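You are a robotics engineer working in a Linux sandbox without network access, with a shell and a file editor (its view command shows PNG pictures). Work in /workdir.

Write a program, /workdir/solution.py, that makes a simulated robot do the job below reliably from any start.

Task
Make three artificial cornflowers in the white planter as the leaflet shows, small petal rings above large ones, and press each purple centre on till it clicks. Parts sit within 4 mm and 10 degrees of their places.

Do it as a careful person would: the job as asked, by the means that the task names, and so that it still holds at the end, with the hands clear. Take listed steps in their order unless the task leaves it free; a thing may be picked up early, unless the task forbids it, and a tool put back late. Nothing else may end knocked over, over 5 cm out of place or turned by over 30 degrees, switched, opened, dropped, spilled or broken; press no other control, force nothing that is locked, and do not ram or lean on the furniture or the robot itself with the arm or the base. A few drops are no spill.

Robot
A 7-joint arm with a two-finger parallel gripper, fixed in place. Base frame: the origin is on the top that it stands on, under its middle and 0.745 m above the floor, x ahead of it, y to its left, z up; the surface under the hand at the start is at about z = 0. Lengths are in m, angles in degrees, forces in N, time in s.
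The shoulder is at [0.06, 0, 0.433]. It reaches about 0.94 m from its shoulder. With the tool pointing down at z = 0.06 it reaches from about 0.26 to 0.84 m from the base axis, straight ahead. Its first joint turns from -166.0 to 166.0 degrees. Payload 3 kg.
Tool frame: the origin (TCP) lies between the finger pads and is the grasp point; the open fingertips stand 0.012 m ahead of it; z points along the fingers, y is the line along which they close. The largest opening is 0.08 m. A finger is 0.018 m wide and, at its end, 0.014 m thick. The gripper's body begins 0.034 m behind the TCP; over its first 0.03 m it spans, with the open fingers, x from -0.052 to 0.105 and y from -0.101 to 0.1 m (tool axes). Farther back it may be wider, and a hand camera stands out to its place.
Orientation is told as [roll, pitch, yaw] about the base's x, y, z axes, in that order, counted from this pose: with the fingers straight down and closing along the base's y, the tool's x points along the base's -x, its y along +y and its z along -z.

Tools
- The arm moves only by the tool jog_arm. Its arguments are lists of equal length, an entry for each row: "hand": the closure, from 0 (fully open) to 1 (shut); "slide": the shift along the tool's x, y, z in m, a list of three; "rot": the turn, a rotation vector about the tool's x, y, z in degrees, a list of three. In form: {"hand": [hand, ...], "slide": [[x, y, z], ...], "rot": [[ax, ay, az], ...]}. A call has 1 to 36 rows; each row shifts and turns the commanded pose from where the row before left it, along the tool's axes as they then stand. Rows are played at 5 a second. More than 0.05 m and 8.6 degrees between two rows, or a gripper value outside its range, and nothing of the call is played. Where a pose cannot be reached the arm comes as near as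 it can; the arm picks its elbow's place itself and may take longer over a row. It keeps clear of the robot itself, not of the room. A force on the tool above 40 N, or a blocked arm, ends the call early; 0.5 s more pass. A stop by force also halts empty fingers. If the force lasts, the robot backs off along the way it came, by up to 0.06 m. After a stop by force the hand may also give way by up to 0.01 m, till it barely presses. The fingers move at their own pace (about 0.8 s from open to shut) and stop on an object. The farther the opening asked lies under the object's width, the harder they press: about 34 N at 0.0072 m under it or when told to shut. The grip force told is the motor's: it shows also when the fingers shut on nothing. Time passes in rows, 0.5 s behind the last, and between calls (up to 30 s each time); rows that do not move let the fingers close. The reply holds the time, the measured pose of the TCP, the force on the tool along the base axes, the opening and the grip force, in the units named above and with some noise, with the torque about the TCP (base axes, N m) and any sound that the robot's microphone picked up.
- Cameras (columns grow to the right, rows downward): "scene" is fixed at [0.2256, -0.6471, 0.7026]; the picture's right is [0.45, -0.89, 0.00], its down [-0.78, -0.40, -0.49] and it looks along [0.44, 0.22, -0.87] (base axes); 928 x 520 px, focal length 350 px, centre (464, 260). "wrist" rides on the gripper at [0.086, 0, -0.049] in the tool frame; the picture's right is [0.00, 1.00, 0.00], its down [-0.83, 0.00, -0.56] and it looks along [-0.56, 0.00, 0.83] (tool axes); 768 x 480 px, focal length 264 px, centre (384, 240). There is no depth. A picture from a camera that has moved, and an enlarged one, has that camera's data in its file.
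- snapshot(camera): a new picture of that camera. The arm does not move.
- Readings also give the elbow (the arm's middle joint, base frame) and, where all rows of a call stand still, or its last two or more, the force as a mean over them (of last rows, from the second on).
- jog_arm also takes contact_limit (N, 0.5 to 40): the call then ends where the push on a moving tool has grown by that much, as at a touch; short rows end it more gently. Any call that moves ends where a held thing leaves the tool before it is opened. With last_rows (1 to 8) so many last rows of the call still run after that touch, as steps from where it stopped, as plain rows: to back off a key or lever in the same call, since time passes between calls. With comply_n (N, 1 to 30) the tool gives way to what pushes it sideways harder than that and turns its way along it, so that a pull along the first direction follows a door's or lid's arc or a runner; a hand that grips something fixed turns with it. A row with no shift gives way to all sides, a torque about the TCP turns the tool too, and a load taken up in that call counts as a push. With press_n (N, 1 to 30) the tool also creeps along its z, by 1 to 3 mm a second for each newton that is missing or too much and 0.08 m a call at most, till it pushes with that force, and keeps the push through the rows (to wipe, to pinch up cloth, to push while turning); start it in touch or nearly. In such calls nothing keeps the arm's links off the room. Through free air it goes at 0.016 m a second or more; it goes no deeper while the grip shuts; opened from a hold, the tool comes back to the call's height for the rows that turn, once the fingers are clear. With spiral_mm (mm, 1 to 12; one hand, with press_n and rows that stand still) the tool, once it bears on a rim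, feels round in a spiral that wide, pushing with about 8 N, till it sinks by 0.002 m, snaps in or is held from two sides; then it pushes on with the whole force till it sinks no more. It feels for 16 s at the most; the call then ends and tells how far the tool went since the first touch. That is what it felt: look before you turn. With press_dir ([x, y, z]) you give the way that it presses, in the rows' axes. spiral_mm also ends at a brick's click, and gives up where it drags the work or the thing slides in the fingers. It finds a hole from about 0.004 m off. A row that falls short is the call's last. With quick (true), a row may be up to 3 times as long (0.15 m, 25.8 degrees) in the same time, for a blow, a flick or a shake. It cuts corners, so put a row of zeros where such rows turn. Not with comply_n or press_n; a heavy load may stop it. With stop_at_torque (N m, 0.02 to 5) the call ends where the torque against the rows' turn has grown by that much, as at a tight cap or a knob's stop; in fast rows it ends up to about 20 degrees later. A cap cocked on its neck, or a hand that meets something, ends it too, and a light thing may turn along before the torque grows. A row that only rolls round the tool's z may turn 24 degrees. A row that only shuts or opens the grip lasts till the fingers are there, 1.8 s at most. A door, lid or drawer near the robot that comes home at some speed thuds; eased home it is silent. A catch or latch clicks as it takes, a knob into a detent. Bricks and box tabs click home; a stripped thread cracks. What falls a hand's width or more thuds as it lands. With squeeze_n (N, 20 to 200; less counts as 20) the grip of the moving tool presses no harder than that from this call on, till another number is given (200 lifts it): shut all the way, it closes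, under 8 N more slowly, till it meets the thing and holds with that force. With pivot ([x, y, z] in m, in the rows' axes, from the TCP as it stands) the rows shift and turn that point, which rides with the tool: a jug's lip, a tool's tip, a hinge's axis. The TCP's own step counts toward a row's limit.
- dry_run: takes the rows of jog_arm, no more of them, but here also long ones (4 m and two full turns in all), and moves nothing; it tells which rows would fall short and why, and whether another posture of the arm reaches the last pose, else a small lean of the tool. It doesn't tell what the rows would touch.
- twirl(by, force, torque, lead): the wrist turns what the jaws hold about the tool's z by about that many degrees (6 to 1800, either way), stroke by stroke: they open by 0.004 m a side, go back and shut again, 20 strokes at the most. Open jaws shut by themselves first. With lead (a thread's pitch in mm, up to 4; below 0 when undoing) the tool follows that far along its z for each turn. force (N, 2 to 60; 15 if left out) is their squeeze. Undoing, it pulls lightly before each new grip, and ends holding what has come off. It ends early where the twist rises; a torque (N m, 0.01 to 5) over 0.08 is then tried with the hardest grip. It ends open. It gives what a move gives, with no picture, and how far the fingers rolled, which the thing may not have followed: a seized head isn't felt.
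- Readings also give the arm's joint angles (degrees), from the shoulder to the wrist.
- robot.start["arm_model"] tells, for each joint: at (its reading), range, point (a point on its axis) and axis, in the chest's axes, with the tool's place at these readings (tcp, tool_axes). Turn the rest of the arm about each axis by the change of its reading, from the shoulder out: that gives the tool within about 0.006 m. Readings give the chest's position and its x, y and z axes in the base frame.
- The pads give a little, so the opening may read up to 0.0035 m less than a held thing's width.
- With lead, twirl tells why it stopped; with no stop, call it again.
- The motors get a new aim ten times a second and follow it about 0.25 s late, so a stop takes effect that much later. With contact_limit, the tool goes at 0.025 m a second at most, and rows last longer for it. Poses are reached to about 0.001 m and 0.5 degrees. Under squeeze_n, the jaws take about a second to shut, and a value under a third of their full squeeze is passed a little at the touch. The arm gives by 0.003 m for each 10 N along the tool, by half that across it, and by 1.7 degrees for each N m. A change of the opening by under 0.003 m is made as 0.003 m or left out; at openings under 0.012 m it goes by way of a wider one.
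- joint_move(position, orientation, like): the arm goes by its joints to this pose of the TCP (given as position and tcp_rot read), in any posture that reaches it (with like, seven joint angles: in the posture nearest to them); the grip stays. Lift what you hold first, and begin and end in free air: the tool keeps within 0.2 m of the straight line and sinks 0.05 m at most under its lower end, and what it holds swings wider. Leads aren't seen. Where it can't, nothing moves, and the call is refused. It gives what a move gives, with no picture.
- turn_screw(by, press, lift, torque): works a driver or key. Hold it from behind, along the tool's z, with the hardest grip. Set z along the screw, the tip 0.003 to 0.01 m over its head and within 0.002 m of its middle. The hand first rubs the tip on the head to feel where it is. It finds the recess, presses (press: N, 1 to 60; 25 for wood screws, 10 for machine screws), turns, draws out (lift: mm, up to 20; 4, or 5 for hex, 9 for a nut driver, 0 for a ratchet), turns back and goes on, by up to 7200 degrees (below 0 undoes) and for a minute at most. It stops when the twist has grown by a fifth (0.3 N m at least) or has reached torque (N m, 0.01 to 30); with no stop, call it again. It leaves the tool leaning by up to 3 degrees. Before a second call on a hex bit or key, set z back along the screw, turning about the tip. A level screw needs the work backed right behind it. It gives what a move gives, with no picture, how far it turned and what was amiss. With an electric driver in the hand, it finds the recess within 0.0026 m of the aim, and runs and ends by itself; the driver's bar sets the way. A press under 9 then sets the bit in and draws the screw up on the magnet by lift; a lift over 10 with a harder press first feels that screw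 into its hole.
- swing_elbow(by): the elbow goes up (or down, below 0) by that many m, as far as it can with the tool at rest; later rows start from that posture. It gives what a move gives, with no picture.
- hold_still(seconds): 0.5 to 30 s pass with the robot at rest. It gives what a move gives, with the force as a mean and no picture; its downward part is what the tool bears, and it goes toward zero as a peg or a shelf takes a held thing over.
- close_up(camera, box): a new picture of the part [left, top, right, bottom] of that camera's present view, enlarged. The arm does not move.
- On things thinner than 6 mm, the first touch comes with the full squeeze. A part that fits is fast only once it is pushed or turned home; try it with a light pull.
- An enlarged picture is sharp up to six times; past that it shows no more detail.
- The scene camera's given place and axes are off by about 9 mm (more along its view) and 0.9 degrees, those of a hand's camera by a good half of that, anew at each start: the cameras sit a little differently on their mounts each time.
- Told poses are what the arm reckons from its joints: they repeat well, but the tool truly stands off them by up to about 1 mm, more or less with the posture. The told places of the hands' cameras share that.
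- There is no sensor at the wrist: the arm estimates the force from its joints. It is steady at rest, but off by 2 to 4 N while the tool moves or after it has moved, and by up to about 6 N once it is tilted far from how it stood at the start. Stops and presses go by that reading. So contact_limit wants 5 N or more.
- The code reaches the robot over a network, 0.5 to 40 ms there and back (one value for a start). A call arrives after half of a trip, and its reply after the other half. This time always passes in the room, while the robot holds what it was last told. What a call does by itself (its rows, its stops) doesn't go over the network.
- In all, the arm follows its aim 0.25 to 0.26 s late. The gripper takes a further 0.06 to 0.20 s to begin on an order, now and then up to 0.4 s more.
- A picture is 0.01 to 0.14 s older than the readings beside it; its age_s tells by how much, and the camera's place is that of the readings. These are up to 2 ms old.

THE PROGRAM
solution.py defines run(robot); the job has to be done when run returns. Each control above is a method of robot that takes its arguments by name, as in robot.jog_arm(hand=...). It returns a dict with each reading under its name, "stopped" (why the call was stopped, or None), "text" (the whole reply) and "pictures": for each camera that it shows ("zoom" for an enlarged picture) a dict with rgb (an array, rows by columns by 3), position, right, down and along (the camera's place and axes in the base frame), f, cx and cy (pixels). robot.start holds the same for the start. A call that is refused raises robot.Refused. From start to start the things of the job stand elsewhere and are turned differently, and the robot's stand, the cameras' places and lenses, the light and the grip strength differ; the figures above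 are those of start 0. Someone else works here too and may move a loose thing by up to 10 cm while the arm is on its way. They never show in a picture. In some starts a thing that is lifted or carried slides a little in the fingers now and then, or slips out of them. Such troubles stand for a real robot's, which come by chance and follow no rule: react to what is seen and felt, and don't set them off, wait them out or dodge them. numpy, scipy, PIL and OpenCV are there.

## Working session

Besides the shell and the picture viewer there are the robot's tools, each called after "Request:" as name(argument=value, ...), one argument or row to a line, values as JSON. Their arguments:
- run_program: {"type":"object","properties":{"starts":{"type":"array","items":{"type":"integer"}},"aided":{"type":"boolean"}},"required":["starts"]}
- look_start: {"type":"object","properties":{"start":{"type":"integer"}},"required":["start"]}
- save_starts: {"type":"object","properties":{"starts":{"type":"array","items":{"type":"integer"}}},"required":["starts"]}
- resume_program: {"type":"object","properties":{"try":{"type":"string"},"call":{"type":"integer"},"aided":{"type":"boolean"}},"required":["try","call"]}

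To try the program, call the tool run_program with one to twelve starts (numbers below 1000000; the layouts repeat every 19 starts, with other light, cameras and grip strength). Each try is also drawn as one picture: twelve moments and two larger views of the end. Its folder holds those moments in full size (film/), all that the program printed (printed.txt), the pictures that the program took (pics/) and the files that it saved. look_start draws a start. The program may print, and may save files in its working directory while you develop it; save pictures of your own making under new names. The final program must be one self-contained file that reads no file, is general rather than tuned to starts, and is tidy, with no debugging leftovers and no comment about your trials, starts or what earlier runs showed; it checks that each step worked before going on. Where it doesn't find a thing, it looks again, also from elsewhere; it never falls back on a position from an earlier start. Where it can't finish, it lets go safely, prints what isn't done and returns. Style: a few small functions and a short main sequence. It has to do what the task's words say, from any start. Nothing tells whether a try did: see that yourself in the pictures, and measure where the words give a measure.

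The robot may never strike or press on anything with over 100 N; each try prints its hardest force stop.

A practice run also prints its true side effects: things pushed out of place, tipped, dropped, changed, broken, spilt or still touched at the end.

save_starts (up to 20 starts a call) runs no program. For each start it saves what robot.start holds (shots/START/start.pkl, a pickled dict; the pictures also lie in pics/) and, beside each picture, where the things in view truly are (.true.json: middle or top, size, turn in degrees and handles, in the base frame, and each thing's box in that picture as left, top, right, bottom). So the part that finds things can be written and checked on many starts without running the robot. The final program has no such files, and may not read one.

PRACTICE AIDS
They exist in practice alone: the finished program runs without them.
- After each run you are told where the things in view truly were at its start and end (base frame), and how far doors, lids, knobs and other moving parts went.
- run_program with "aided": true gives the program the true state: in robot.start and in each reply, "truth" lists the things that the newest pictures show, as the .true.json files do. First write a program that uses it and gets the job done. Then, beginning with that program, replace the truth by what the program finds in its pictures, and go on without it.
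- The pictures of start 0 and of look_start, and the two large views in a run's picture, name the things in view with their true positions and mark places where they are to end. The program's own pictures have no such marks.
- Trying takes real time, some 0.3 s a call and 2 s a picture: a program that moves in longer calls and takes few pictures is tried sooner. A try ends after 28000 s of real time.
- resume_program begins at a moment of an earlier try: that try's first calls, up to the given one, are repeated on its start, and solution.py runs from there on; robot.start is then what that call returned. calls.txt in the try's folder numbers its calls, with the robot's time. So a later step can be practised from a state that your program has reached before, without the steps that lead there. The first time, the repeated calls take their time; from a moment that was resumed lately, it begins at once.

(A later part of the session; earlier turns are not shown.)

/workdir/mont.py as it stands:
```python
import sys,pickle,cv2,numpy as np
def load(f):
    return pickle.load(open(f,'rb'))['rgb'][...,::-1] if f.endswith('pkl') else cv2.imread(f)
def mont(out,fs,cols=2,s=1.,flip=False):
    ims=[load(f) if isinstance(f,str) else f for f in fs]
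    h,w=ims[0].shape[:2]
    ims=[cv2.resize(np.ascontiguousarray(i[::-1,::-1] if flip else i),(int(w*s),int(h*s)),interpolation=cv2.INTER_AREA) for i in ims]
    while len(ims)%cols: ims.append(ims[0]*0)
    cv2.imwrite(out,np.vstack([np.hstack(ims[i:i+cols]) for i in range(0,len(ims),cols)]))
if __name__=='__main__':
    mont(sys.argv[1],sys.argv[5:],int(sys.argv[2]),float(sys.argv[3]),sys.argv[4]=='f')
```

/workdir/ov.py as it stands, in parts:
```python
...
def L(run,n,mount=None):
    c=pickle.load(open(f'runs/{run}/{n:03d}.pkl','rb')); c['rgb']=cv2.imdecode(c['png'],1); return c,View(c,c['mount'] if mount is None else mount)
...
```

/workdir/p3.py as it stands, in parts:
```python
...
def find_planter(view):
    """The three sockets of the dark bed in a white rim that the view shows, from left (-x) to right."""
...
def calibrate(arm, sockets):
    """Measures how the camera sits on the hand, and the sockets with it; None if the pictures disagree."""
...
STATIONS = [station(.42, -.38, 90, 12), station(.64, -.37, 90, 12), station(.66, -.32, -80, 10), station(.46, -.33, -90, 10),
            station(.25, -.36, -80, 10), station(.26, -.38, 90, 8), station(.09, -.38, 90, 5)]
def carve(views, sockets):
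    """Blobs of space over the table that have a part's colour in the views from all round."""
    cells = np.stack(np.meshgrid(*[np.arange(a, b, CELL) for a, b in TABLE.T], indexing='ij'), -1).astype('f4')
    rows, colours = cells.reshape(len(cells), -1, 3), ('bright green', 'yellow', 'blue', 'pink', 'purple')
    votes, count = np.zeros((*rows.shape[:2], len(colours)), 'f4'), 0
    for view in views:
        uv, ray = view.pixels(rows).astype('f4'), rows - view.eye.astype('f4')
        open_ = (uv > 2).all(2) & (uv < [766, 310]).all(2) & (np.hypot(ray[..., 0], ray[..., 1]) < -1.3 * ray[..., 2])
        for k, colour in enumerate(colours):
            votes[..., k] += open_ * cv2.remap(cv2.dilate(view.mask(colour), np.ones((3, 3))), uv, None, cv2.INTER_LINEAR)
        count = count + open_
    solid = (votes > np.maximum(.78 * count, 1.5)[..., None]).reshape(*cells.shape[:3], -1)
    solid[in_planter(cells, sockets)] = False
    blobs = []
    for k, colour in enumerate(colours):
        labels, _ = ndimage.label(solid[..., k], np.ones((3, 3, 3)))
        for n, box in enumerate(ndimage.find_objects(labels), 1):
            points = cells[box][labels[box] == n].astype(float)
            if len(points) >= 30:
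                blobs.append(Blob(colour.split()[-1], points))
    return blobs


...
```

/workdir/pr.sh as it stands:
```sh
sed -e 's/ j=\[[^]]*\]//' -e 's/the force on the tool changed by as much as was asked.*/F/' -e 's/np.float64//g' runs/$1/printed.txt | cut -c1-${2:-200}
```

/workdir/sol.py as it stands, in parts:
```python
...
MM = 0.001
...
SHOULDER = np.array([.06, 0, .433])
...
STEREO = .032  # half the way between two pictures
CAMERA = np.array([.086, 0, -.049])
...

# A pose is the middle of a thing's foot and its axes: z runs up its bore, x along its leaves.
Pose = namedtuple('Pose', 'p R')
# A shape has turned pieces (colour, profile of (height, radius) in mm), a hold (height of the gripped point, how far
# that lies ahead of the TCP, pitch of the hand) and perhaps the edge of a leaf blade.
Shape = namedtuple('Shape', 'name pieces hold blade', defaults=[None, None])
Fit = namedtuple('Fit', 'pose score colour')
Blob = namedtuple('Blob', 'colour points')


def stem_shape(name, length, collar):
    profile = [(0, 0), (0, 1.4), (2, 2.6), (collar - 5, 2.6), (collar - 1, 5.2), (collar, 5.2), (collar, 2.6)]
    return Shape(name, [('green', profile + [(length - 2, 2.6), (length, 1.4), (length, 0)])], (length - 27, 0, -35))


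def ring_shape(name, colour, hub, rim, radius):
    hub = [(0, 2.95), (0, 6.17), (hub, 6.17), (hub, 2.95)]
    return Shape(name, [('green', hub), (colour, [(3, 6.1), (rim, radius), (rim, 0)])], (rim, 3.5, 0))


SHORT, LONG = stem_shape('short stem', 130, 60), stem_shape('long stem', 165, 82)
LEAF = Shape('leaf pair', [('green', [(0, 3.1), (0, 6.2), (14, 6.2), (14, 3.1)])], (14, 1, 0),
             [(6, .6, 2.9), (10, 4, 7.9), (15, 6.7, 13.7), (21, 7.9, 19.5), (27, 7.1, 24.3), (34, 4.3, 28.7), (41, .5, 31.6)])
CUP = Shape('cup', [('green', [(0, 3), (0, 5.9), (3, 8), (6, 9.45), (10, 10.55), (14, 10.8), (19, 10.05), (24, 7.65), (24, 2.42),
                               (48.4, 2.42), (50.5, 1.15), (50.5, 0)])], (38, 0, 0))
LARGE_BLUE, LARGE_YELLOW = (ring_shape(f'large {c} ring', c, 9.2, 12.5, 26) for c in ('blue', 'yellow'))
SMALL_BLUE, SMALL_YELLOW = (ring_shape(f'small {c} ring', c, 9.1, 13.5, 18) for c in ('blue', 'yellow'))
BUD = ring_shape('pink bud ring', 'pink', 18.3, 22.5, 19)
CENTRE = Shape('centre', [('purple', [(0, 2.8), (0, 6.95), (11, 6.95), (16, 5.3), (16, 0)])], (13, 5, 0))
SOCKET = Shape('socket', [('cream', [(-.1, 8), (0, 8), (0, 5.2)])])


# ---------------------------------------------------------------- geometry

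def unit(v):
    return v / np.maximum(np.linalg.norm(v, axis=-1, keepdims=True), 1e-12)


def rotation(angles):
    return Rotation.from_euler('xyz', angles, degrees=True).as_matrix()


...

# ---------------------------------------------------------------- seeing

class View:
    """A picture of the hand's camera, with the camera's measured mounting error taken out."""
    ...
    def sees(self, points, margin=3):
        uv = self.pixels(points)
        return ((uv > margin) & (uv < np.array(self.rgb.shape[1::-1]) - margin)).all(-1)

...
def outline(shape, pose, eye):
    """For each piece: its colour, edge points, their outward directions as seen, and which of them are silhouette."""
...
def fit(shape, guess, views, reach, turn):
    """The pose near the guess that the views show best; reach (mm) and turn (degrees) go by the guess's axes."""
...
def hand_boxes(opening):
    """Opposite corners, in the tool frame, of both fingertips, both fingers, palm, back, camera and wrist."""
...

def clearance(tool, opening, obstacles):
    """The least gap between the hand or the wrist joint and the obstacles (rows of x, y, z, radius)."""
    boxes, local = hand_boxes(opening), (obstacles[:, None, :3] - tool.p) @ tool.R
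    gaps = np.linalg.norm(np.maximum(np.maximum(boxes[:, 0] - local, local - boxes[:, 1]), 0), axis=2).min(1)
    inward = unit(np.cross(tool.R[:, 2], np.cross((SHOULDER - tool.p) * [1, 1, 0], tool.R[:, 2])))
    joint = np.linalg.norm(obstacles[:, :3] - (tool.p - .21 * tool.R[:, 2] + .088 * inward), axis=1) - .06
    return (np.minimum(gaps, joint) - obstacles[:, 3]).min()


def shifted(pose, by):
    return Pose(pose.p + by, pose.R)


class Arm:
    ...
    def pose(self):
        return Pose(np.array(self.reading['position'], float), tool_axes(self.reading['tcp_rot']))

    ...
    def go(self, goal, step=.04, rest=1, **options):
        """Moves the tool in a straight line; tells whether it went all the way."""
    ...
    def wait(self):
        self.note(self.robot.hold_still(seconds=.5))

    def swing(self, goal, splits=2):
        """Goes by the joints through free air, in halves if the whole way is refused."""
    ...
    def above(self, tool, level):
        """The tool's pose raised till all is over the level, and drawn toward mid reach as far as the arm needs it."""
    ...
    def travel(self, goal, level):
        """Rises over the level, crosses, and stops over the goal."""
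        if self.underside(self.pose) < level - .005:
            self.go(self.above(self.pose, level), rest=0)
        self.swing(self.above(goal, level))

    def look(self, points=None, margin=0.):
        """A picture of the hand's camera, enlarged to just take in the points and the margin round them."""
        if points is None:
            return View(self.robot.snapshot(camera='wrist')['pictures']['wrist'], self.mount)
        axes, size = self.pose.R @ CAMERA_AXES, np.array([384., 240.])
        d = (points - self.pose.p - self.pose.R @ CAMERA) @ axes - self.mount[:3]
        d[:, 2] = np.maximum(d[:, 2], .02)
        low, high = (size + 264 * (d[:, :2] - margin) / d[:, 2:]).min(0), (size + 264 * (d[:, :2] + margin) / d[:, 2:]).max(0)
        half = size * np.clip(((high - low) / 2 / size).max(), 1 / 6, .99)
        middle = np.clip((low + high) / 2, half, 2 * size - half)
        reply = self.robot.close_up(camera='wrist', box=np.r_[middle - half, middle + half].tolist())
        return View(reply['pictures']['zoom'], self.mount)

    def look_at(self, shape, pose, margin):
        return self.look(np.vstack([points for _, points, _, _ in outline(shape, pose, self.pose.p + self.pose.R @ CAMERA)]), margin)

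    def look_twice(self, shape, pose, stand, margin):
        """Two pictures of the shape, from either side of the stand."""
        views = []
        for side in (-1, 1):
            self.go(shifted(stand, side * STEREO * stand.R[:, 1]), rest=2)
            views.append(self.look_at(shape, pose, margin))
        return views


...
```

```bash
cd /workdir && cat > t10.py <<'E'
from ov import *
import time,sys
for st in map(int,sys.argv[1:]):
    r=f'011_start{st}'; m,S=pickle.load(open(f'runs/{r}/cal.pk','rb'))
    cv=[L(r,n,m) for n in range(9,16)]; t0=time.time(); B=carve([v for _,v in cv],S); print(st,round(time.time()-t0,1),'s')
    T={}
    for c,_ in cv:
        for t in c['truth']: T[(t['name'],tuple(t['centre']))]=t
    for b in sorted(B,key=lambda b:(b.colour,b.points[:,0].mean())):
        P=b.points; mid=P.mean(0); t=min(T.values(),key=lambda t:np.linalg.norm(np.array(t['centre'][:2])-mid[:2]))
        u,s,vt=np.linalg.svd(P[:,:2]-mid[:2],full_matrices=False)
        print('  ',b.colour,len(P),mid.round(3),'z',P[:,2].min().round(3),P[:,2].max().round(3),'len',(np.ptp(P[:,:2]@vt.T,axis=0)*1e3).round(),t['name'],((mid[:2]-t['centre'][:2])*1e3).round())
    mont(f'v/s{st}.png',[c['rgb'][...,::-1] for c,_ in cv],3,.66)
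E
python3 t10.py 5 21
```

```text
5 2.4 s
   blue 161 [ 0.633 -0.328  0.017] z 0.005 0.029 len [29. 17.] small blue petal ring [8. 3.]
   blue 1910 [ 0.762 -0.249  0.026] z 0.002 0.077 len [66. 47.] large blue petal ring [-3. -1.]
   green 431 [ 0.051 -0.41   0.025] z 0.002 0.053 len [39. 18.] flower cup [ 1. -1.]
   green 718 [ 0.073 -0.293  0.025] z 0.002 0.05 len [75. 12.] leaf pair [-6. -2.]
   green 571 [ 0.12  -0.351  0.026] z 0.002 0.05 len [72. 12.] leaf pair [-10.   0.]
   green 353 [ 0.126 -0.415  0.025] z 0.002 0.053 len [28. 16.] flower cup [ 1. -0.]
   green 507 [ 0.183 -0.3    0.026] z 0.005 0.05 len [71. 12.] leaf pair [-7.  0.]
   green 306 [ 0.2   -0.422  0.024] z 0.002 0.047 len [20. 17.] flower cup [ 0. -1.]
   green 52 [ 0.699 -0.353  0.024] z 0.014 0.032 len [9. 9.] pink bud ring [-2.  1.]
   pink 194 [ 0.709 -0.352  0.026] z 0.014 0.041 len [27. 27.] pink bud ring [8. 2.]
   purple 104 [ 0.622 -0.426  0.018] z 0.002 0.032 len [13. 11.] flower centre [-1. -0.]
   purple 103 [ 0.697 -0.429  0.018] z 0.002 0.032 len [15. 11.] flower centre [74. -3.]
   purple 143 [ 0.771 -0.431  0.02 ] z 0.002 0.041 len [22. 12.] small yellow petal ring [ -6. -94.]
   yellow 1152 [ 0.656 -0.243  0.023] z 0.002 0.056 len [54. 43.] large yellow petal ring [1. 1.]
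   yellow 274 [ 0.785 -0.337  0.018] z 0.002 0.038 len [28. 28.] small yellow petal ring [ 8. -0.]
   yellow 120 [ 0.848 -0.186  0.098] z 0.074 0.119 len [54. 10.] large blue petal ring [83. 62.]
   yellow 4177 [ 0.858 -0.25   0.112] z 0.02 0.188 len [108.  60.] large blue petal ring [93. -2.]
21 2.0 s
   blue 42 [ 0.636 -0.344  0.018] z 0.011 0.026 len [19. 11.] small blue petal ring [11.  2.]
   blue 1270 [ 0.76  -0.251  0.024] z 0.002 0.071 len [63. 45.] large blue petal ring [3. 1.]
   green 290 [ 0.053 -0.422  0.022] z 0.002 0.044 len [31. 14.] flower cup [-1. -0.]
   green 44 [ 0.06  -0.231  0.064] z 0.053 0.074 len [15.  8.] short flower stem [-1.  1.]
   green 827 [ 0.067 -0.303  0.022] z 0.002 0.047 len [78. 14.] leaf pair [-11.  -0.]
   green 614 [ 0.113 -0.36   0.022] z 0.002 0.05 len [69. 12.] leaf pair [-19.   0.]
   green 233 [ 0.129 -0.425  0.023] z 0.005 0.044 len [23. 14.] flower cup [0. 0.]
   green 43 [ 0.136 -0.234  0.066] z 0.056 0.077 len [13.  7.] short flower stem [-0.  1.]
   green 637 [ 0.175 -0.304  0.022] z 0.002 0.047 len [76. 15.] leaf pair [-15.   3.]
   green 211 [ 0.205 -0.428  0.023] z 0.005 0.041 len [18. 14.] flower cup [1. 0.]
   green 32 [ 0.209 -0.239  0.087] z 0.08 0.095 len [8. 6.] long flower stem [-0.  1.]
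   pink 676 [ 0.706 -0.361  0.026] z 0.002 0.056 len [35. 40.] pink bud ring [4. 2.]
   purple 63 [ 0.631 -0.44   0.019] z 0.008 0.032 len [12.  9.] flower centre [1. 1.]
   purple 53 [ 0.706 -0.437  0.02 ] z 0.008 0.032 len [13.  8.] flower centre [1. 1.]
   purple 77 [ 0.781 -0.434  0.019] z 0.005 0.035 len [16. 10.] flower centre [76.  4.]
   yellow 1617 [ 0.648 -0.256  0.023] z 0.002 0.056 len [52. 44.] large yellow petal ring [0. 1.]
   yellow 325 [ 0.778 -0.338  0.022] z 0.002 0.05 len [36. 19.] small yellow petal ring [1. 1.]
   yellow 164 [ 0.815 -0.223  0.133] z 0.11 0.155 len [38. 21.] large blue petal ring [58. 29.]
   yellow 152 [ 0.852 -0.192  0.093] z 0.071 0.113 len [49. 25.] large blue petal ring [95. 60.]
   yellow 3347 [ 0.861 -0.243  0.123] z 0.059 0.182 len [97. 57.] large blue petal ring [104.   9.]
   yellow 360 [ 0.87  -0.253  0.051] z 0.017 0.086 len [58. 33.] large blue petal ring [113.  -1.]
```

View /workdir/v/s21.png

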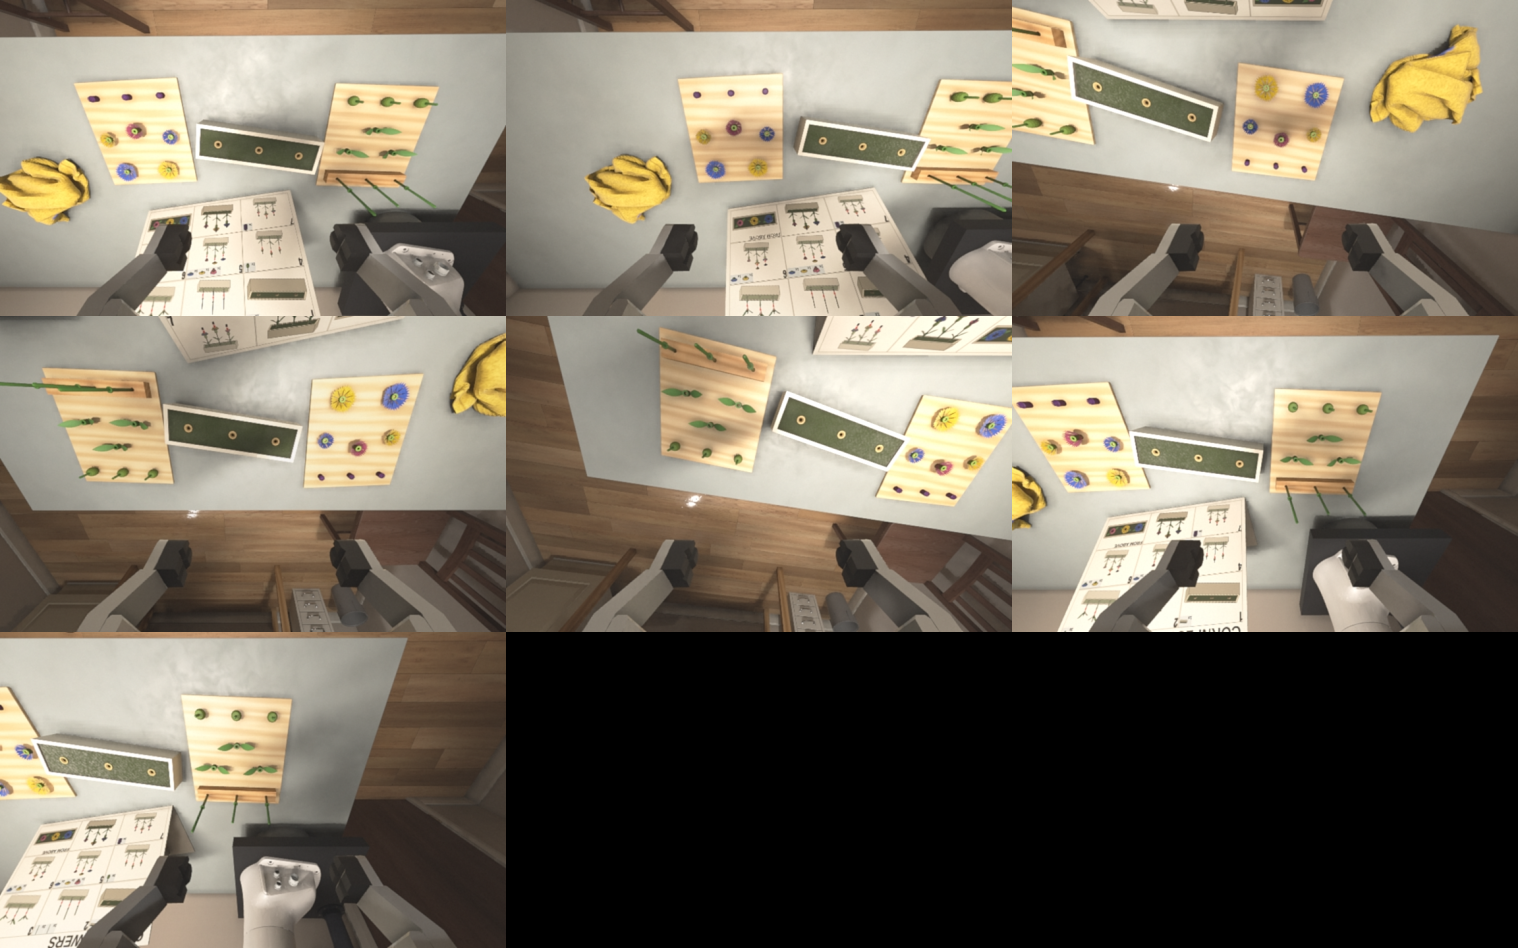

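```bash
cd /workdir && bash pr.sh 009_start22 170 | grep -n -v '^   !' | tail -52 | cut -c1-175; python3 - <<'E'
import pickle
s=pickle.load(open('shots/0/start.pkl','rb')); print(s['arm_model']['range'])
E
```

```text
118:([0.43, -0.325, 0.215], -42.0, 0, [0.208, 0.223])
119:([0.43, -0.325, 0.213], -42.0, 0, [0.205, 0.22])
120:centre disc [ 0.6299 -0.4339  0.021 ] [-0.0001  0.0011  0.    ] 0.00724 0.7 0.13
121:grip t=632.6 p=[0.6302, -0.4338, 0.0273] r=[-0.1, 0.0, 132.7] F=[-1.7, -0.9, -0.2] w=0.0134 g=16.9 
122:tip_centre rod [ 0.338  -0.3311  0.1881] off [-0.0003 -0.0005  0.0004] axis [-0.018 -0.031  0.999] miss 0.23 [(0.24, (5.0)), (0.31, (4.9))]
123:([0.338, -0.331, 0.2], -84.0, 0, [0.191, 0.208])
124:   touch 0.0099 of 0.01 [1.1, -0.1, 1.0]
125:on t=650.9 p=[0.3386, -0.3302, 0.2005] r=[0.3, 0.1, 48.2] F=[1.1, -0.1, 1.0] w=0.0134 g=16.9 
126:([0.338, -0.331, 0.19], -84.0, 0, [0.181, 0.198])
127:([0.338, -0.331, 0.189], -84.0, 0, [0.181, 0.198])
129:   touch 0.0067 of 0.012 [0.4, -0.5, 3.1]
130:press t=663.8 p=[0.3378, -0.3314, 0.2099] r=[-0.1, 0.1, 48.3] F=[0.4, -0.5, 3.1] w=0.0 g=12.4 
132:   touch 0.0002 of 0.012 [-0.1, -0.2, 2.9]
133:press t=666.8 p=[0.3381, -0.3308, 0.2097] r=[-0.1, 0.1, 48.3] F=[-0.1, -0.2, 2.9] w=0.0 g=12.3 
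135:   touch -0.0001 of 0.012 [1.2, -0.9, 4.5]
136:press t=670.2 p=[0.3377, -0.3313, 0.2098] r=[0.2, -0.1, 48.3] F=[1.2, -0.9, 4.5] w=0.0 g=12.6 
138:   touch 0.0014 of 0.012 [-0.4, 0.5, 5.6]
139:press t=674.5 p=[0.34, -0.3333, 0.2084] r=[-0.5, -0.1, 48.3] F=[-0.4, 0.5, 5.6] w=0.0 g=12.5 
140:([0.337, -0.331, 0.188], -84.0, 0, [0.179, 0.196])
141:centre disc [ 0.705  -0.4341  0.021 ] [0.     0.0009 0.    ] 0.0072 0.8333333333333334 0.14
142:grip t=693.8 p=[0.7045, -0.4325, 0.0274] r=[0.2, 14.8, 136.1] F=[0.2, 0.1, 3.8] w=0.0134 g=17.7 
143:tip_centre rod [ 0.4307 -0.3257  0.2228] off [ 0.0003 -0.0005  0.0005] axis [0.009 0.031 0.999] miss 0.04 [(0.2, (5.0)), (0.3, (5.0))]
144:([0.338, -0.331, 0.188], -84.0, 0, [0.179, 0.196])
145:   touch 0.01 of 0.01 [0.0, -0.8, 1.2]
146:on t=710.9 p=[0.4312, -0.3239, 0.2356] r=[-0.1, 15.2, 93.3] F=[0.0, -0.8, 1.2] w=0.0134 g=18.0 
147:([0.338, -0.331, 0.188], -84.0, 0, [0.179, 0.196])
148:([0.338, -0.331, 0.188], -84.0, 0, [0.179, 0.196])
150:   touch 0.0073 of 0.012 [-0.7, -0.4, 1.6]
151:press t=723.8 p=[0.431, -0.3259, 0.245] r=[0.0, 0.3, 92.9] F=[-0.7, -0.4, 1.6] w=0.0 g=15.8 
153:   touch 0.0002 of 0.012 [-0.8, 0.1, 3.5]
154:press t=726.8 p=[0.431, -0.3261, 0.2448] r=[-0.1, 0.3, 92.9] F=[-0.8, 0.1, 3.5] w=0.0 g=16.3 
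156:   touch 0.001 of 0.012 [0.3, -0.2, 2.2]
157:press t=730.7 p=[0.4306, -0.3255, 0.2438] r=[0.0, -0.1, 93.4] F=[0.3, -0.2, 2.2] w=0.0 g=16.5 
158:([0.338, -0.331, 0.188], -84.0, 0, [0.179, 0.196])
159:centre disc [ 0.7801 -0.4342  0.021 ] [0.0001 0.0008 0.    ] 0.00715 0.9555555555555556 0.14
160:grip t=750.5 p=[0.7776, -0.4316, 0.0265] r=[0.1, 31.9, 138.8] F=[-0.7, 0.3, -0.9] w=0.0132 g=18.6 
161:tip_centre rod [ 0.5226 -0.3218  0.1885] off [ 0.0004 -0.0007  0.0008] axis [-0.002 -0.005  1.   ] miss 0.19 [(0.17, (5.1)), (0.17, (5.0))]
162:([0.338, -0.331, 0.188], -84.0, 0, [0.179, 0.196])
163:   touch 0.01 of 0.01 [-0.5, -0.7, 0.7]
164:on t=769.1 p=[0.5194, -0.3188, 0.2008] r=[-0.1, 31.9, 138.0] F=[-0.5, -0.7, 0.7] w=0.0132 g=18.4 
165:([0.338, -0.331, 0.188], -84.0, 0, [0.179, 0.196])
166:([0.338, -0.331, 0.188], -84.0, 0, [0.179, 0.196])
168:   touch 0.0082 of 0.012 [0.5, 0.6, 1.4]
169:press t=783.6 p=[0.5226, -0.322, 0.21] r=[-0.2, -0.1, 138.5] F=[0.5, 0.6, 1.4] w=0.0 g=19.0 
171:   touch 0.0003 of 0.012 [-0.1, 0.1, 2.7]
172:press t=786.8 p=[0.522, -0.3212, 0.2097] r=[-0.2, 0.3, 138.5] F=[-0.1, 0.1, 2.7] w=0.0 g=18.9 
174:   touch 0.0001 of 0.012 [-0.3, -1.2, 4.4]
175:press t=790.6 p=[0.5219, -0.3216, 0.2096] r=[-0.2, -0.2, 138.0] F=[-0.3, -1.2, 4.4] w=0.0 g=19.8 
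177:   touch 0.0012 of 0.012 [1.0, -1.8, 4.7]
178:press t=795.0 p=[0.5224, -0.3214, 0.2084] r=[0.0, 0.1, 137.8] F=[1.0, -1.8, 4.7] w=0.0 g=19.1 
179:([0.338, -0.331, 0.188], -84.0, 0, [0.179, 0.196])
180:                                                                                                                                                                          
[[-164.0, 164.0], [-99.0, 99.0], [-164.0, 164.0], [6.0, 174.0], [-164.0, 164.0], [-33.0, 179.0], [-209.0, 119.0]]
```

```bash
cd /workdir && python3 - <<'E'
s=open('p1.py').read()
a=s.index("# A pose is the middle"); b=s.index("# ---------------------------------------------------------------- geometry")
s=s[:a]+'''# A pose is the middle of a thing's foot and its axes: z runs up its bore, x along its leaves.
Pose = namedtuple('Pose', 'p R')
# A shape (mm) has turned pieces, each a colour and a profile of (height, radius), a hold, the height at which the next
# part rests on it, how deep it is threaded before it is let go, and perhaps the edge of a leaf blade.
Shape = namedtuple('Shape', 'name pieces hold seat depth blade', defaults=[None] * 4)
# The gripped point's height and width, how far it lies ahead of the TCP, and the hand's usual pitch.
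Hold = namedtuple('Hold', 'height width ahead pitch')
Fit = namedtuple('Fit', 'pose score colour')
Part = namedtuple('Part', 'shape pose')
Blob = namedtuple('Blob', 'colour points')


def stem_shape(name, length, collar):
    profile = [(0, 0), (0, 1.4), (2, 2.6), (collar - 5, 2.6), (collar - 1, 5.2), (collar, 5.2), (collar, 2.6),
               (length - 2, 2.6), (length, 1.4), (length, 0)]
    return Shape(name, [('green', profile)], Hold(length - 27, 5.2, 0, -35), collar, 37)


def ring_shape(name, colour, hub, rim, radius, depth):
    pieces = [('green', [(0, 2.95), (0, 6.17), (hub, 6.17), (hub, 2.95)]), (colour, [(3, 6.1), (rim, radius), (rim, 0)])]
    return Shape(name, pieces, Hold(rim, 2 * radius + 2, 3.5, 0), hub, depth)


SHORT, LONG = stem_shape('short stem', 130, 60), stem_shape('long stem', 165, 82)
LEAF = Shape('leaf pair', [('green', [(0, 3.1), (0, 6.2), (14, 6.2), (14, 3.1)])], Hold(14, 12, 1, 0), 0, 36,
             [(6, .6, 2.9), (10, 4, 7.9), (15, 6.7, 13.7), (21, 7.9, 19.5), (27, 7.1, 24.3), (34, 4.3, 28.7), (41, .5, 31.6)])
CUP = Shape('cup', [('green', [(0, 3), (0, 5.9), (3, 8), (6, 9.45), (10, 10.55), (14, 10.8), (19, 10.05), (24, 7.65), (24, 2.42),
                               (48.4, 2.42), (50.5, 1.15), (50.5, 0)])], Hold(38, 5, 0, 0), 24, 12)
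LARGE_BLUE, LARGE_YELLOW = (ring_shape(f'large {c} ring', c, 9.2, 12.5, 26, 22) for c in ('blue', 'yellow'))
SMALL_BLUE, SMALL_YELLOW = (ring_shape(f'small {c} ring', c, 9.1, 13.5, 18, 12.5) for c in ('blue', 'yellow'))
BUD = ring_shape('pink bud ring', 'pink', 18.3, 22.5, 19, 22)
CENTRE = Shape('centre', [('purple', [(0, 2.8), (0, 6.95), (11, 6.95), (16, 5.3), (16, 0)])], Hold(13, 13.5, 5.5, 0), 0, 5.5)
SOCKET = Shape('socket', [('cream', [(-.1, 8), (0, 8), (0, 5.2)])])
STEM_TIP = Shape('stem tip', [('green', [(-45, 2.6), (-2, 2.6), (0, 1.4), (0, 0)])])
SOCKET_DEPTH, CUP_DEPTH, BOARD = .0345, .013, .008

# The leaflet's steps as (flower, part), the flowers counted from the left, and each flower's leaves against the row.
STEPS = [(1, LONG), (2, SHORT), (0, SHORT), (0, LEAF), (1, LEAF), (2, LEAF), (0, CUP), (1, CUP), (2, CUP),
         (0, LARGE_BLUE), (1, LARGE_YELLOW), (2, BUD), (0, SMALL_BLUE), (1, SMALL_YELLOW), (0, CENTRE), (1, CENTRE), (2, CENTRE)]
LEAF_TURNS = (25, -15, 35)
SHAPES = list({shape.name: shape for _, shape in STEPS}.values())


'''+s[b:]
s=s.replace('''# ---------------------------------------------------------------- seeing
''','''def surface(shape, pose):
    """Points all over the shape, about 5 mm apart."""
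    points = [(sx * x, sy * y, z) for x, y, z in shape.blade or [] for sx in (-1, 1) for sy in (-1, 1)]
    for _, profile in shape.pieces:
        for a, b in zip(profile, profile[1:]):
            for z, r in np.linspace(a, b, int(np.hypot(a[0] - b[0], a[1] - b[1]) / 5) + 1, endpoint=False):
                points += [(r * np.cos(t), r * np.sin(t), z) for t in np.linspace(0, 2 * np.pi, int(r) + 2, endpoint=False)]
    return pose.p + np.array(points) * MM @ pose.R.T


# ---------------------------------------------------------------- seeing
''')
open('p1.py','w').write(s)

s=open('p2.py').read()
a=s.index("def clearance"); b=s.index("def shifted")
s=s[:a]+'''def clearance(tool, opening, points):
    """The least gap between the points and the hand or the wrist joint, which leans toward the base."""
    boxes, local = hand_boxes(opening), (points[:, None] - tool.p) @ tool.R
    gaps = np.linalg.norm(np.maximum(np.maximum(boxes[:, 0] - local, local - boxes[:, 1]), 0), axis=2)
    inward = unit(np.cross(tool.R[:, 2], np.cross((SHOULDER - tool.p) * [1, 1, 0], tool.R[:, 2])))
    return min(gaps.min(), np.linalg.norm(points - (tool.p - .21 * tool.R[:, 2] + .088 * inward), axis=1).min() - .06)


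'''+s[b:]
s=s.replace('''    def look(self, points=None, margin=0.):
        """A picture of the hand's camera, enlarged to just take in the points and the margin round them."""
        if points is None:
            return View(self.robot.snapshot(camera='wrist')['pictures']['wrist'], self.mount)
''','''    def zoom(self, box):
        return View(self.robot.close_up(camera='wrist', box=list(map(float, box)))['pictures']['zoom'], self.mount)

    def look(self, points, margin):
        """A picture of the hand's camera, enlarged to just take in the points and the margin round them."""
''')
s=s.replace('''        reply = self.robot.close_up(camera='wrist', box=np.r_[middle - half, middle + half].tolist())
        return View(reply['pictures']['zoom'], self.mount)

    def look_at(self, shape, pose, margin):
        return self.look(np.vstack([points for _, points, _, _ in outline(shape, pose, self.pose.p + self.pose.R @ CAMERA)]), margin)

    def look_twice(self, shape, pose, stand, margin):
        """Two pictures of the shape, from either side of the stand."""
        views = []
        for side in (-1, 1):
            self.go(shifted(stand, side * STEREO * stand.R[:, 1]), rest=2)
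            views.append(self.look_at(shape, pose, margin))
        return views
''','''        return self.zoom(np.r_[middle - half, middle + half])

    def measure(self, shape, guess, reach, turn):
        """Fits the shape to two pictures, taken from either side of where the tool stands."""
        stand, views = self.pose, []
        for side in (-1, 1):
            self.go(shifted(stand, side * STEREO * stand.R[:, 1]), .02, rest=2)
            views.append(self.look(surface(shape, guess), max(reach) * MM + .004))
        return fit(shape, guess, views, reach, turn)
''')
s=s.replace('''        self.swing(self.above(goal, level))
''','''        goal = self.above(goal, level)
        if np.linalg.norm(goal.p - self.pose.p) < .1 and np.trace(goal.R.T @ self.pose.R) > 2.9:
            self.go(goal, .02)
        else:
            self.swing(goal)
''')
open('p2.py','w').write(s)

s=open('p3.py').read()
s=s.replace("open_ = (uv > 2).all(2) & (uv < [766, 310]).all(2) & (np.hypot(ray[..., 0], ray[..., 1]) < -1.3 * ray[..., 2])","open_ = view.sees(rows) & (np.hypot(ray[..., 0], ray[..., 1]) < -1.3 * ray[..., 2])")
open('p3.py','w').write(s)
E
cat > main2.py <<'E'


def run(robot):
    arm = Arm(robot); arm.travel(STATIONS[0], .3); arm.wait()
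    S0 = find_planter(arm.zoom([4, 2, 764, 477])); S = calibrate(arm, S0); print(S0.round(4), S, arm.mount.round(4))
    if S is None: S = S0
    views = []
    for st in STATIONS:
        arm.travel(st, .3); arm.wait(); views += [arm.zoom(b) for b in ([0, 40, 416, 300], [352, 40, 768, 300])]
    _pk.dump(S, open('S.pk', 'wb')); print(' ' * 1500)
E
cat p1.py p2.py p3.py dev.py main2.py > solution.py; cat p1.py p2.py p3.py > sol.py; python3 -c "import sol"
```

```text
(no output)
```

Request:
run_program(
  starts=[5,21,28,29],
  aided=true,
)

```text
start 5: the program ran to its end; ended at 62 s after 53 calls; force stops 0; side effects: none; picture: runs/012_start5/film.png
truly, at the start (base frame, m): flower planter middle [0.418, -0.302, 0.029], turned 2.0 degrees; short flower stem middle [0.14, -0.226, 0.073], turned -5.0 degrees; leaf pair middle [0.079, -0.291, 0.024], turned 3.0 degrees; flower cup middle [0.05, -0.409, 0.033], turned -5.0 degrees; large blue petal ring middle [0.765, -0.248, 0.015], turned -2.0 degrees; small blue petal ring middle [0.625, -0.331, 0.016], turned -2.0 degrees; long flower stem middle [0.213, -0.234, 0.091], turned -5.0 degrees; leaf pair middle [0.19, -0.3, 0.024], turned -11.0 degrees; flower cup middle [0.125, -0.415, 0.033], turned -5.0 degrees; large yellow petal ring middle [0.655, -0.244, 0.015], turned -2.0 degrees; small yellow petal ring middle [0.777, -0.337, 0.016], turned -2.0 degrees; short flower stem middle [0.066, -0.22, 0.073], turned -5.0 degrees; leaf pair middle [0.13, -0.351, 0.024], turned -2.0 degrees; flower cup middle [0.2, -0.421, 0.033], turned -5.0 degrees; pink bud ring middle [0.701, -0.354, 0.02], turned -2.0 degrees; flower centre middle [0.623, -0.426, 0.017], turned -2.0 degrees
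truly, at the end (base frame, m): flower planter middle [0.418, -0.302, 0.029], turned 2.0 degrees; short flower stem middle [0.14, -0.226, 0.073], turned -5.0 degrees; leaf pair middle [0.079, -0.291, 0.024], turned 3.0 degrees; flower cup middle [0.05, -0.409, 0.033], turned -5.0 degrees; large blue petal ring middle [0.765, -0.248, 0.015], turned -2.0 degrees; small blue petal ring middle [0.625, -0.331, 0.016], turned -2.0 degrees; long flower stem middle [0.213, -0.234, 0.091], turned -5.0 degrees; leaf pair middle [0.19, -0.3, 0.024], turned -11.0 degrees; flower cup middle [0.125, -0.415, 0.033], turned -5.0 degrees; large yellow petal ring middle [0.655, -0.244, 0.015], turned -2.0 degrees; small yellow petal ring middle [0.777, -0.337, 0.016], turned -2.0 degrees; short flower stem middle [0.066, -0.22, 0.073], turned -5.0 degrees; leaf pair middle [0.13, -0.351, 0.024], turned -2.0 degrees; flower cup middle [0.2, -0.421, 0.033], turned -5.0 degrees; pink bud ring middle [0.701, -0.354, 0.02], turned -2.0 degrees; flower centre middle [0.623, -0.426, 0.017], turned -2.0 degrees
[[ 0.3295 -0.3111  0.054 ]
 [ 0.4215 -0.3079  0.054 ]
 [ 0.5134 -0.3047  0.054 ]] [[ 0.32630606 -0.30593585  0.05500171]
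 [ 0.41817647 -0.30232234  0.05491422]
 [ 0.51012171 -0.2987159   0.05473907]] [-0.0029  0.0054  0.0013 -0.0013  0.0135  0.0047]

start 21: the program ran to its end; ended at 60 s after 54 calls; force stops 0; side effects: none; picture: runs/012_start21/film.png
truly, at the start (base frame, m): flower planter middle [0.413, -0.325, 0.029], turned -9.0 degrees; short flower stem middle [0.136, -0.235, 0.073], turned -2.0 degrees; leaf pair middle [0.078, -0.303, 0.024], turned 6.0 degrees; flower cup middle [0.054, -0.422, 0.033], turned -2.0 degrees; large blue petal ring middle [0.757, -0.252, 0.015], turned 3.0 degrees; small blue petal ring middle [0.625, -0.346, 0.016], turned 3.0 degrees; long flower stem middle [0.209, -0.24, 0.091], turned -2.0 degrees; leaf pair middle [0.19, -0.307, 0.024], turned -8.0 degrees; flower cup middle [0.129, -0.425, 0.033], turned -2.0 degrees; large yellow petal ring middle [0.648, -0.257, 0.015], turned 3.0 degrees; small yellow petal ring middle [0.777, -0.339, 0.016], turned 3.0 degrees; leaf pair middle [0.132, -0.36, 0.024], turned 1.0 degrees; flower cup middle [0.204, -0.428, 0.033], turned -2.0 degrees; pink bud ring middle [0.702, -0.363, 0.02], turned 3.0 degrees; flower centre middle [0.63, -0.441, 0.017], turned 3.0 degrees; flower centre middle [0.705, -0.438, 0.017], turned 3.0 degrees
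truly, at the end (base frame, m): flower planter middle [0.413, -0.325, 0.029], turned -9.0 degrees; short flower stem middle [0.136, -0.235, 0.073], turned -2.0 degrees; leaf pair middle [0.078, -0.303, 0.024], turned 6.0 degrees; flower cup middle [0.054, -0.422, 0.033], turned -2.0 degrees; large blue petal ring middle [0.757, -0.252, 0.015], turned 3.0 degrees; small blue petal ring middle [0.625, -0.346, 0.016], turned 3.0 degrees; long flower stem middle [0.209, -0.24, 0.091], turned -2.0 degrees; leaf pair middle [0.19, -0.307, 0.024], turned -8.0 degrees; flower cup middle [0.129, -0.425, 0.033], turned -2.0 degrees; large yellow petal ring middle [0.648, -0.257, 0.015], turned 3.0 degrees; small yellow petal ring middle [0.777, -0.339, 0.016], turned 3.0 degrees; short flower stem middle [0.061, -0.232, 0.073], turned -2.0 degrees; leaf pair middle [0.132, -0.36, 0.024], turned 1.0 degrees; flower cup middle [0.204, -0.428, 0.033], turned -2.0 degrees; pink bud ring middle [0.702, -0.363, 0.02], turned 3.0 degrees; flower centre middle [0.63, -0.441, 0.017], turned 3.0 degrees
[[ 0.3174 -0.305   0.054 ]
 [ 0.4085 -0.3178  0.054 ]
 [ 0.4996 -0.3306  0.054 ]] [[ 0.32154607 -0.31014764  0.0538986 ]
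 [ 0.41285056 -0.32412482  0.05399589]
 [ 0.50412516 -0.33812071  0.05420966]] [-0.0044 -0.0036 -0.0001  0.0061 -0.0015  0.    ]

start 28: the program ran to its end; ended at 60 s after 53 calls; force stops 0; side effects: none; picture: runs/012_start28/film.png
truly, at the start (base frame, m): flower planter middle [0.421, -0.309, 0.029], turned 1.0 degrees; short flower stem middle [0.135, -0.245, 0.073], turned 0.0 degrees; leaf pair middle [0.079, -0.315, 0.024], turned 8.0 degrees; flower cup middle [0.06, -0.435, 0.033], turned 0.0 degrees; large blue petal ring middle [0.766, -0.252, 0.015], turned 0.0 degrees; small blue petal ring middle [0.629, -0.34, 0.016], turned 0.0 degrees; long flower stem middle [0.208, -0.247, 0.091], turned 0.0 degrees; leaf pair middle [0.191, -0.315, 0.024], turned -6.0 degrees; flower cup middle [0.135, -0.435, 0.033], turned 0.0 degrees; large yellow petal ring middle [0.656, -0.252, 0.015], turned 0.0 degrees; small yellow petal ring middle [0.781, -0.34, 0.016], turned 0.0 degrees; short flower stem middle [0.06, -0.245, 0.073], turned 0.0 degrees; leaf pair middle [0.135, -0.37, 0.024], turned 3.0 degrees; flower cup middle [0.21, -0.435, 0.033], turned 0.0 degrees; pink bud ring middle [0.706, -0.36, 0.02], turned 0.0 degrees; flower centre middle [0.63, -0.435, 0.017], turned 0.0 degrees
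truly, at the end (base frame, m): flower planter middle [0.421, -0.309, 0.029], turned 1.0 degrees; short flower stem middle [0.135, -0.245, 0.073], turned 0.0 degrees; leaf pair middle [0.079, -0.315, 0.024], turned 8.0 degrees; flower cup middle [0.06, -0.435, 0.033], turned 0.0 degrees; large blue petal ring middle [0.766, -0.252, 0.015], turned 0.0 degrees; small blue petal ring middle [0.629, -0.34, 0.016], turned 0.0 degrees; long flower stem middle [0.208, -0.247, 0.091], turned 0.0 degrees; leaf pair middle [0.191, -0.315, 0.024], turned -6.0 degrees; flower cup middle [0.135, -0.435, 0.033], turned 0.0 degrees; large yellow petal ring middle [0.656, -0.252, 0.015], turned 0.0 degrees; small yellow petal ring middle [0.781, -0.34, 0.016], turned 0.0 degrees; short flower stem middle [0.06, -0.245, 0.073], turned 0.0 degrees; leaf pair middle [0.135, -0.37, 0.024], turned 3.0 degrees; flower cup middle [0.21, -0.435, 0.033], turned 0.0 degrees; pink bud ring middle [0.706, -0.36, 0.02], turned 0.0 degrees; flower centre middle [0.63, -0.435, 0.017], turned 0.0 degrees
[[ 0.3255 -0.3113  0.054 ]
 [ 0.4175 -0.308   0.054 ]
 [ 0.5094 -0.3048  0.054 ]] [[ 0.32784663 -0.31073628  0.0544581 ]
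 [ 0.42024556 -0.30891902  0.05460626]
 [ 0.51265287 -0.30707157  0.05471071]] [-0.0025 -0.0001  0.0075 -0.002   0.      0.0021]

start 29: the program ran to its end; ended at 61 s after 53 calls; force stops 0; side effects: none; picture: runs/012_start29/film.png
truly, at the start (base frame, m): flower planter middle [0.419, -0.324, 0.029], turned -29.0 degrees; short flower stem middle [0.141, -0.223, 0.073], turned -1.0 degrees; leaf pair middle [0.083, -0.292, 0.024], turned 7.0 degrees; flower cup middle [0.061, -0.411, 0.033], turned -1.0 degrees; large blue petal ring middle [0.766, -0.252, 0.015], turned 0.0 degrees; small blue petal ring middle [0.629, -0.34, 0.016], turned 0.0 degrees; long flower stem middle [0.213, -0.227, 0.091], turned -1.0 degrees; leaf pair middle [0.195, -0.295, 0.024], turned -7.0 degrees; flower cup middle [0.136, -0.413, 0.033], turned -1.0 degrees; large yellow petal ring middle [0.656, -0.252, 0.015], turned 0.0 degrees; small yellow petal ring middle [0.781, -0.34, 0.016], turned 0.0 degrees; short flower stem middle [0.066, -0.222, 0.073], turned -1.0 degrees; leaf pair middle [0.138, -0.348, 0.024], turned 2.0 degrees; flower cup middle [0.211, -0.415, 0.033], turned -1.0 degrees; pink bud ring middle [0.705, -0.36, 0.02], turned 0.0 degrees; flower centre middle [0.63, -0.435, 0.017], turned 0.0 degrees
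truly, at the end (base frame, m): flower planter middle [0.419, -0.324, 0.029], turned -29.0 degrees; short flower stem middle [0.141, -0.223, 0.073], turned -1.0 degrees; leaf pair middle [0.083, -0.292, 0.024], turned 7.0 degrees; flower cup middle [0.061, -0.411, 0.033], turned -1.0 degrees; large blue petal ring middle [0.766, -0.252, 0.015], turned 0.0 degrees; small blue petal ring middle [0.629, -0.34, 0.016], turned 0.0 degrees; long flower stem middle [0.213, -0.227, 0.091], turned -1.0 degrees; leaf pair middle [0.195, -0.295, 0.024], turned -7.0 degrees; flower cup middle [0.136, -0.413, 0.033], turned -1.0 degrees; large yellow petal ring middle [0.656, -0.252, 0.015], turned 0.0 degrees; small yellow petal ring middle [0.781, -0.34, 0.016], turned 0.0 degrees; short flower stem middle [0.066, -0.222, 0.073], turned -1.0 degrees; leaf pair middle [0.138, -0.348, 0.024], turned 2.0 degrees; flower cup middle [0.211, -0.415, 0.033], turned -1.0 degrees; pink bud ring middle [0.705, -0.36, 0.02], turned 0.0 degrees; flower centre middle [0.63, -0.435, 0.017], turned 0.0 degrees
[[ 0.3336 -0.2816  0.054 ]
 [ 0.4133 -0.3276  0.054 ]
 [ 0.493  -0.3736  0.054 ]] [[ 0.33841793 -0.27989675  0.05465784]
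 [ 0.41858392 -0.32442575  0.05448925]
 [ 0.49873998 -0.36894061  0.05430901]] [ 0.0006  0.0027  0.0043  0.0001 -0.0117 -0.0082]
```

```bash
cd /workdir && cat > t10.py <<'E'
from ov import *
import time,sys
for st in map(int,sys.argv[1:]):
    r=f'012_start{st}'; S=pickle.load(open(f'runs/{r}/S.pk','rb'))
    cv=[L(r,n) for n in range(9,23)]; t0=time.time(); B=carve([v for _,v in cv],S); print(st,round(time.time()-t0,1),'s')
    T={}
    for c,_ in cv:
        for t in c['truth']: T[(t['name'],tuple(t['centre']))]=t
    for b in sorted(B,key=lambda b:(b.colour,b.points[:,0].mean())):
        P=b.points; mid=P.mean(0); t=min(T.values(),key=lambda t:np.linalg.norm(np.array(t['centre'][:2])-mid[:2]))
        u,s,vt=np.linalg.svd(P[:,:2]-mid[:2],full_matrices=False)
        print('  ',b.colour,len(P),mid.round(3),'z',P[:,2].min().round(3),P[:,2].max().round(3),'len',(np.ptp(P[:,:2]@vt.T,axis=0)*1e3).round(),t['name'],((mid[:2]-t['centre'][:2])*1e3).round())
    mont(f'v/s{st}.png',[c['rgb'][...,::-1] for c,_ in cv],4,.5)
E
python3 t10.py 5 21
```

```text
5 5.6 s
   blue 355 [ 0.627 -0.33   0.02 ] z 0.002 0.047 len [31. 31.] small blue petal ring [2. 1.]
   blue 1964 [ 0.762 -0.249  0.025] z 0.002 0.074 len [67. 48.] large blue petal ring [-3. -1.]
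   green 469 [ 0.05  -0.41   0.025] z 0.002 0.062 len [30. 19.] flower cup [-0. -1.]
   green 174 [ 0.065 -0.213  0.107] z 0.053 0.188 len [91.  7.] short flower stem [-1.  7.]
   green 825 [ 0.073 -0.292  0.025] z 0.002 0.053 len [75. 15.] leaf pair [-6. -1.]
   green 653 [ 0.121 -0.351  0.026] z 0.002 0.053 len [78. 13.] leaf pair [-9.  0.]
   green 414 [ 0.126 -0.415  0.027] z 0.002 0.062 len [25. 19.] flower cup [ 1. -0.]
   green 76 [ 0.14  -0.227  0.089] z 0.059 0.137 len [12.  8.] short flower stem [ 0. -1.]
   green 632 [ 0.184 -0.3    0.026] z 0.002 0.047 len [74. 13.] leaf pair [-6.  0.]
   green 374 [ 0.2   -0.422  0.025] z 0.002 0.059 len [23. 19.] flower cup [ 0. -1.]
   green 102 [ 0.211 -0.235  0.126] z 0.08 0.173 len [9. 6.] long flower stem [-2. -1.]
   green 54 [ 0.7   -0.354  0.024] z 0.014 0.032 len [12.  9.] pink bud ring [-1. -0.]
   green 61 [ 0.764 -0.249  0.016] z 0.002 0.029 len [16.  9.] large blue petal ring [-1. -1.]
   green 88 [ 0.776 -0.337  0.016] z 0.002 0.032 len [18. 10.] small yellow petal ring [-1.  0.]
   pink 320 [ 0.705 -0.355  0.027] z 0.011 0.053 len [34. 36.] pink bud ring [ 4. -1.]
   purple 124 [ 0.622 -0.426  0.018] z 0.002 0.032 len [13. 11.] flower centre [-1. -0.]
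   purple 130 [ 0.698 -0.429  0.017] z 0.002 0.032 len [16. 12.] flower centre [75. -3.]
   purple 169 [ 0.772 -0.432  0.019] z 0.002 0.041 len [23. 13.] small yellow petal ring [ -5. -95.]
   yellow 1321 [ 0.655 -0.243  0.023] z 0.002 0.059 len [51. 44.] large yellow petal ring [-0.  1.]
   yellow 32 [ 0.759 -0.338  0.05 ] z 0.041 0.059 len [12.  6.] small yellow petal ring [-18.  -1.]
   yellow 364 [ 0.784 -0.337  0.018] z 0.002 0.041 len [28. 34.] small yellow petal ring [7. 0.]
   yellow 1180 [ 0.851 -0.245  0.099] z 0.038 0.17 len [106.  60.] large blue petal ring [86.  3.]
   yellow 310 [ 0.857 -0.188  0.083] z 0.056 0.119 len [52. 20.] large blue petal ring [92. 60.]
   yellow 151 [ 0.868 -0.27   0.152] z 0.134 0.17 len [28. 17.] large blue petal ring [103. -22.]
   yellow 65 [ 0.874 -0.238  0.032] z 0.02 0.044 len [19. 13.] large blue petal ring [109.  10.]
   yellow 53 [ 0.876 -0.268  0.114] z 0.101 0.128 len [15.  9.] large blue petal ring [111. -20.]
21 5.8 s
   blue 207 [ 0.629 -0.344  0.019] z 0.002 0.044 len [31. 28.] small blue petal ring [4. 2.]
   blue 1546 [ 0.757 -0.251  0.024] z 0.002 0.074 len [64. 47.] large blue petal ring [0. 1.]
   green 365 [ 0.054 -0.423  0.024] z 0.002 0.059 len [28. 16.] flower cup [-0. -1.]
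   green 221 [ 0.06  -0.228  0.104] z 0.056 0.158 len [55.  9.] short flower stem [-1.  4.]
   green 867 [ 0.07  -0.303  0.022] z 0.002 0.05 len [81. 16.] leaf pair [-8. -0.]
   green 661 [ 0.12  -0.36   0.024] z 0.002 0.05 len [78. 12.] leaf pair [-12.   0.]
   green 291 [ 0.13  -0.425  0.027] z 0.005 0.056 len [20. 18.] flower cup [1. 0.]
   green 127 [ 0.136 -0.235  0.089] z 0.056 0.14 len [12.  8.] short flower stem [0. 0.]
   green 706 [ 0.18  -0.305  0.023] z 0.002 0.05 len [79. 15.] leaf pair [-10.   2.]
   green 272 [ 0.205 -0.428  0.025] z 0.005 0.056 len [20. 18.] flower cup [1. 0.]
   green 128 [ 0.208 -0.24   0.119] z 0.077 0.176 len [9. 9.] long flower stem [-1. -0.]
   green 38 [ 0.625 -0.345  0.016] z 0.008 0.026 len [9. 9.] small blue petal ring [0. 1.]
   green 43 [ 0.703 -0.362  0.025] z 0.017 0.035 len [9. 9.] pink bud ring [1. 1.]
   green 58 [ 0.757 -0.251  0.015] z 0.002 0.029 len [16. 12.] large blue petal ring [-0.  1.]
   pink 679 [ 0.705 -0.362  0.027] z 0.002 0.056 len [42. 36.] pink bud ring [3. 1.]
   purple 85 [ 0.631 -0.44   0.02 ] z 0.008 0.032 len [13. 11.] flower centre [1. 1.]
   purple 75 [ 0.706 -0.436  0.021] z 0.008 0.032 len [15. 11.] flower centre [1. 2.]
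   purple 112 [ 0.781 -0.433  0.02 ] z 0.002 0.038 len [20. 11.] flower centre [76.  5.]
   yellow 1215 [ 0.649 -0.255  0.022] z 0.002 0.056 len [49. 45.] large yellow petal ring [1. 2.]
   yellow 327 [ 0.78  -0.338  0.022] z 0.002 0.053 len [39. 30.] small yellow petal ring [3. 1.]
   yellow 512 [ 0.826 -0.225  0.118] z 0.08 0.152 len [54. 34.] large blue petal ring [69. 27.]
   yellow 2452 [ 0.861 -0.239  0.111] z 0.053 0.167 len [96. 73.] large blue petal ring [104.  13.]
   yellow 591 [ 0.869 -0.25   0.052] z 0.017 0.104 len [66. 37.] large blue petal ring [112.   2.]
```

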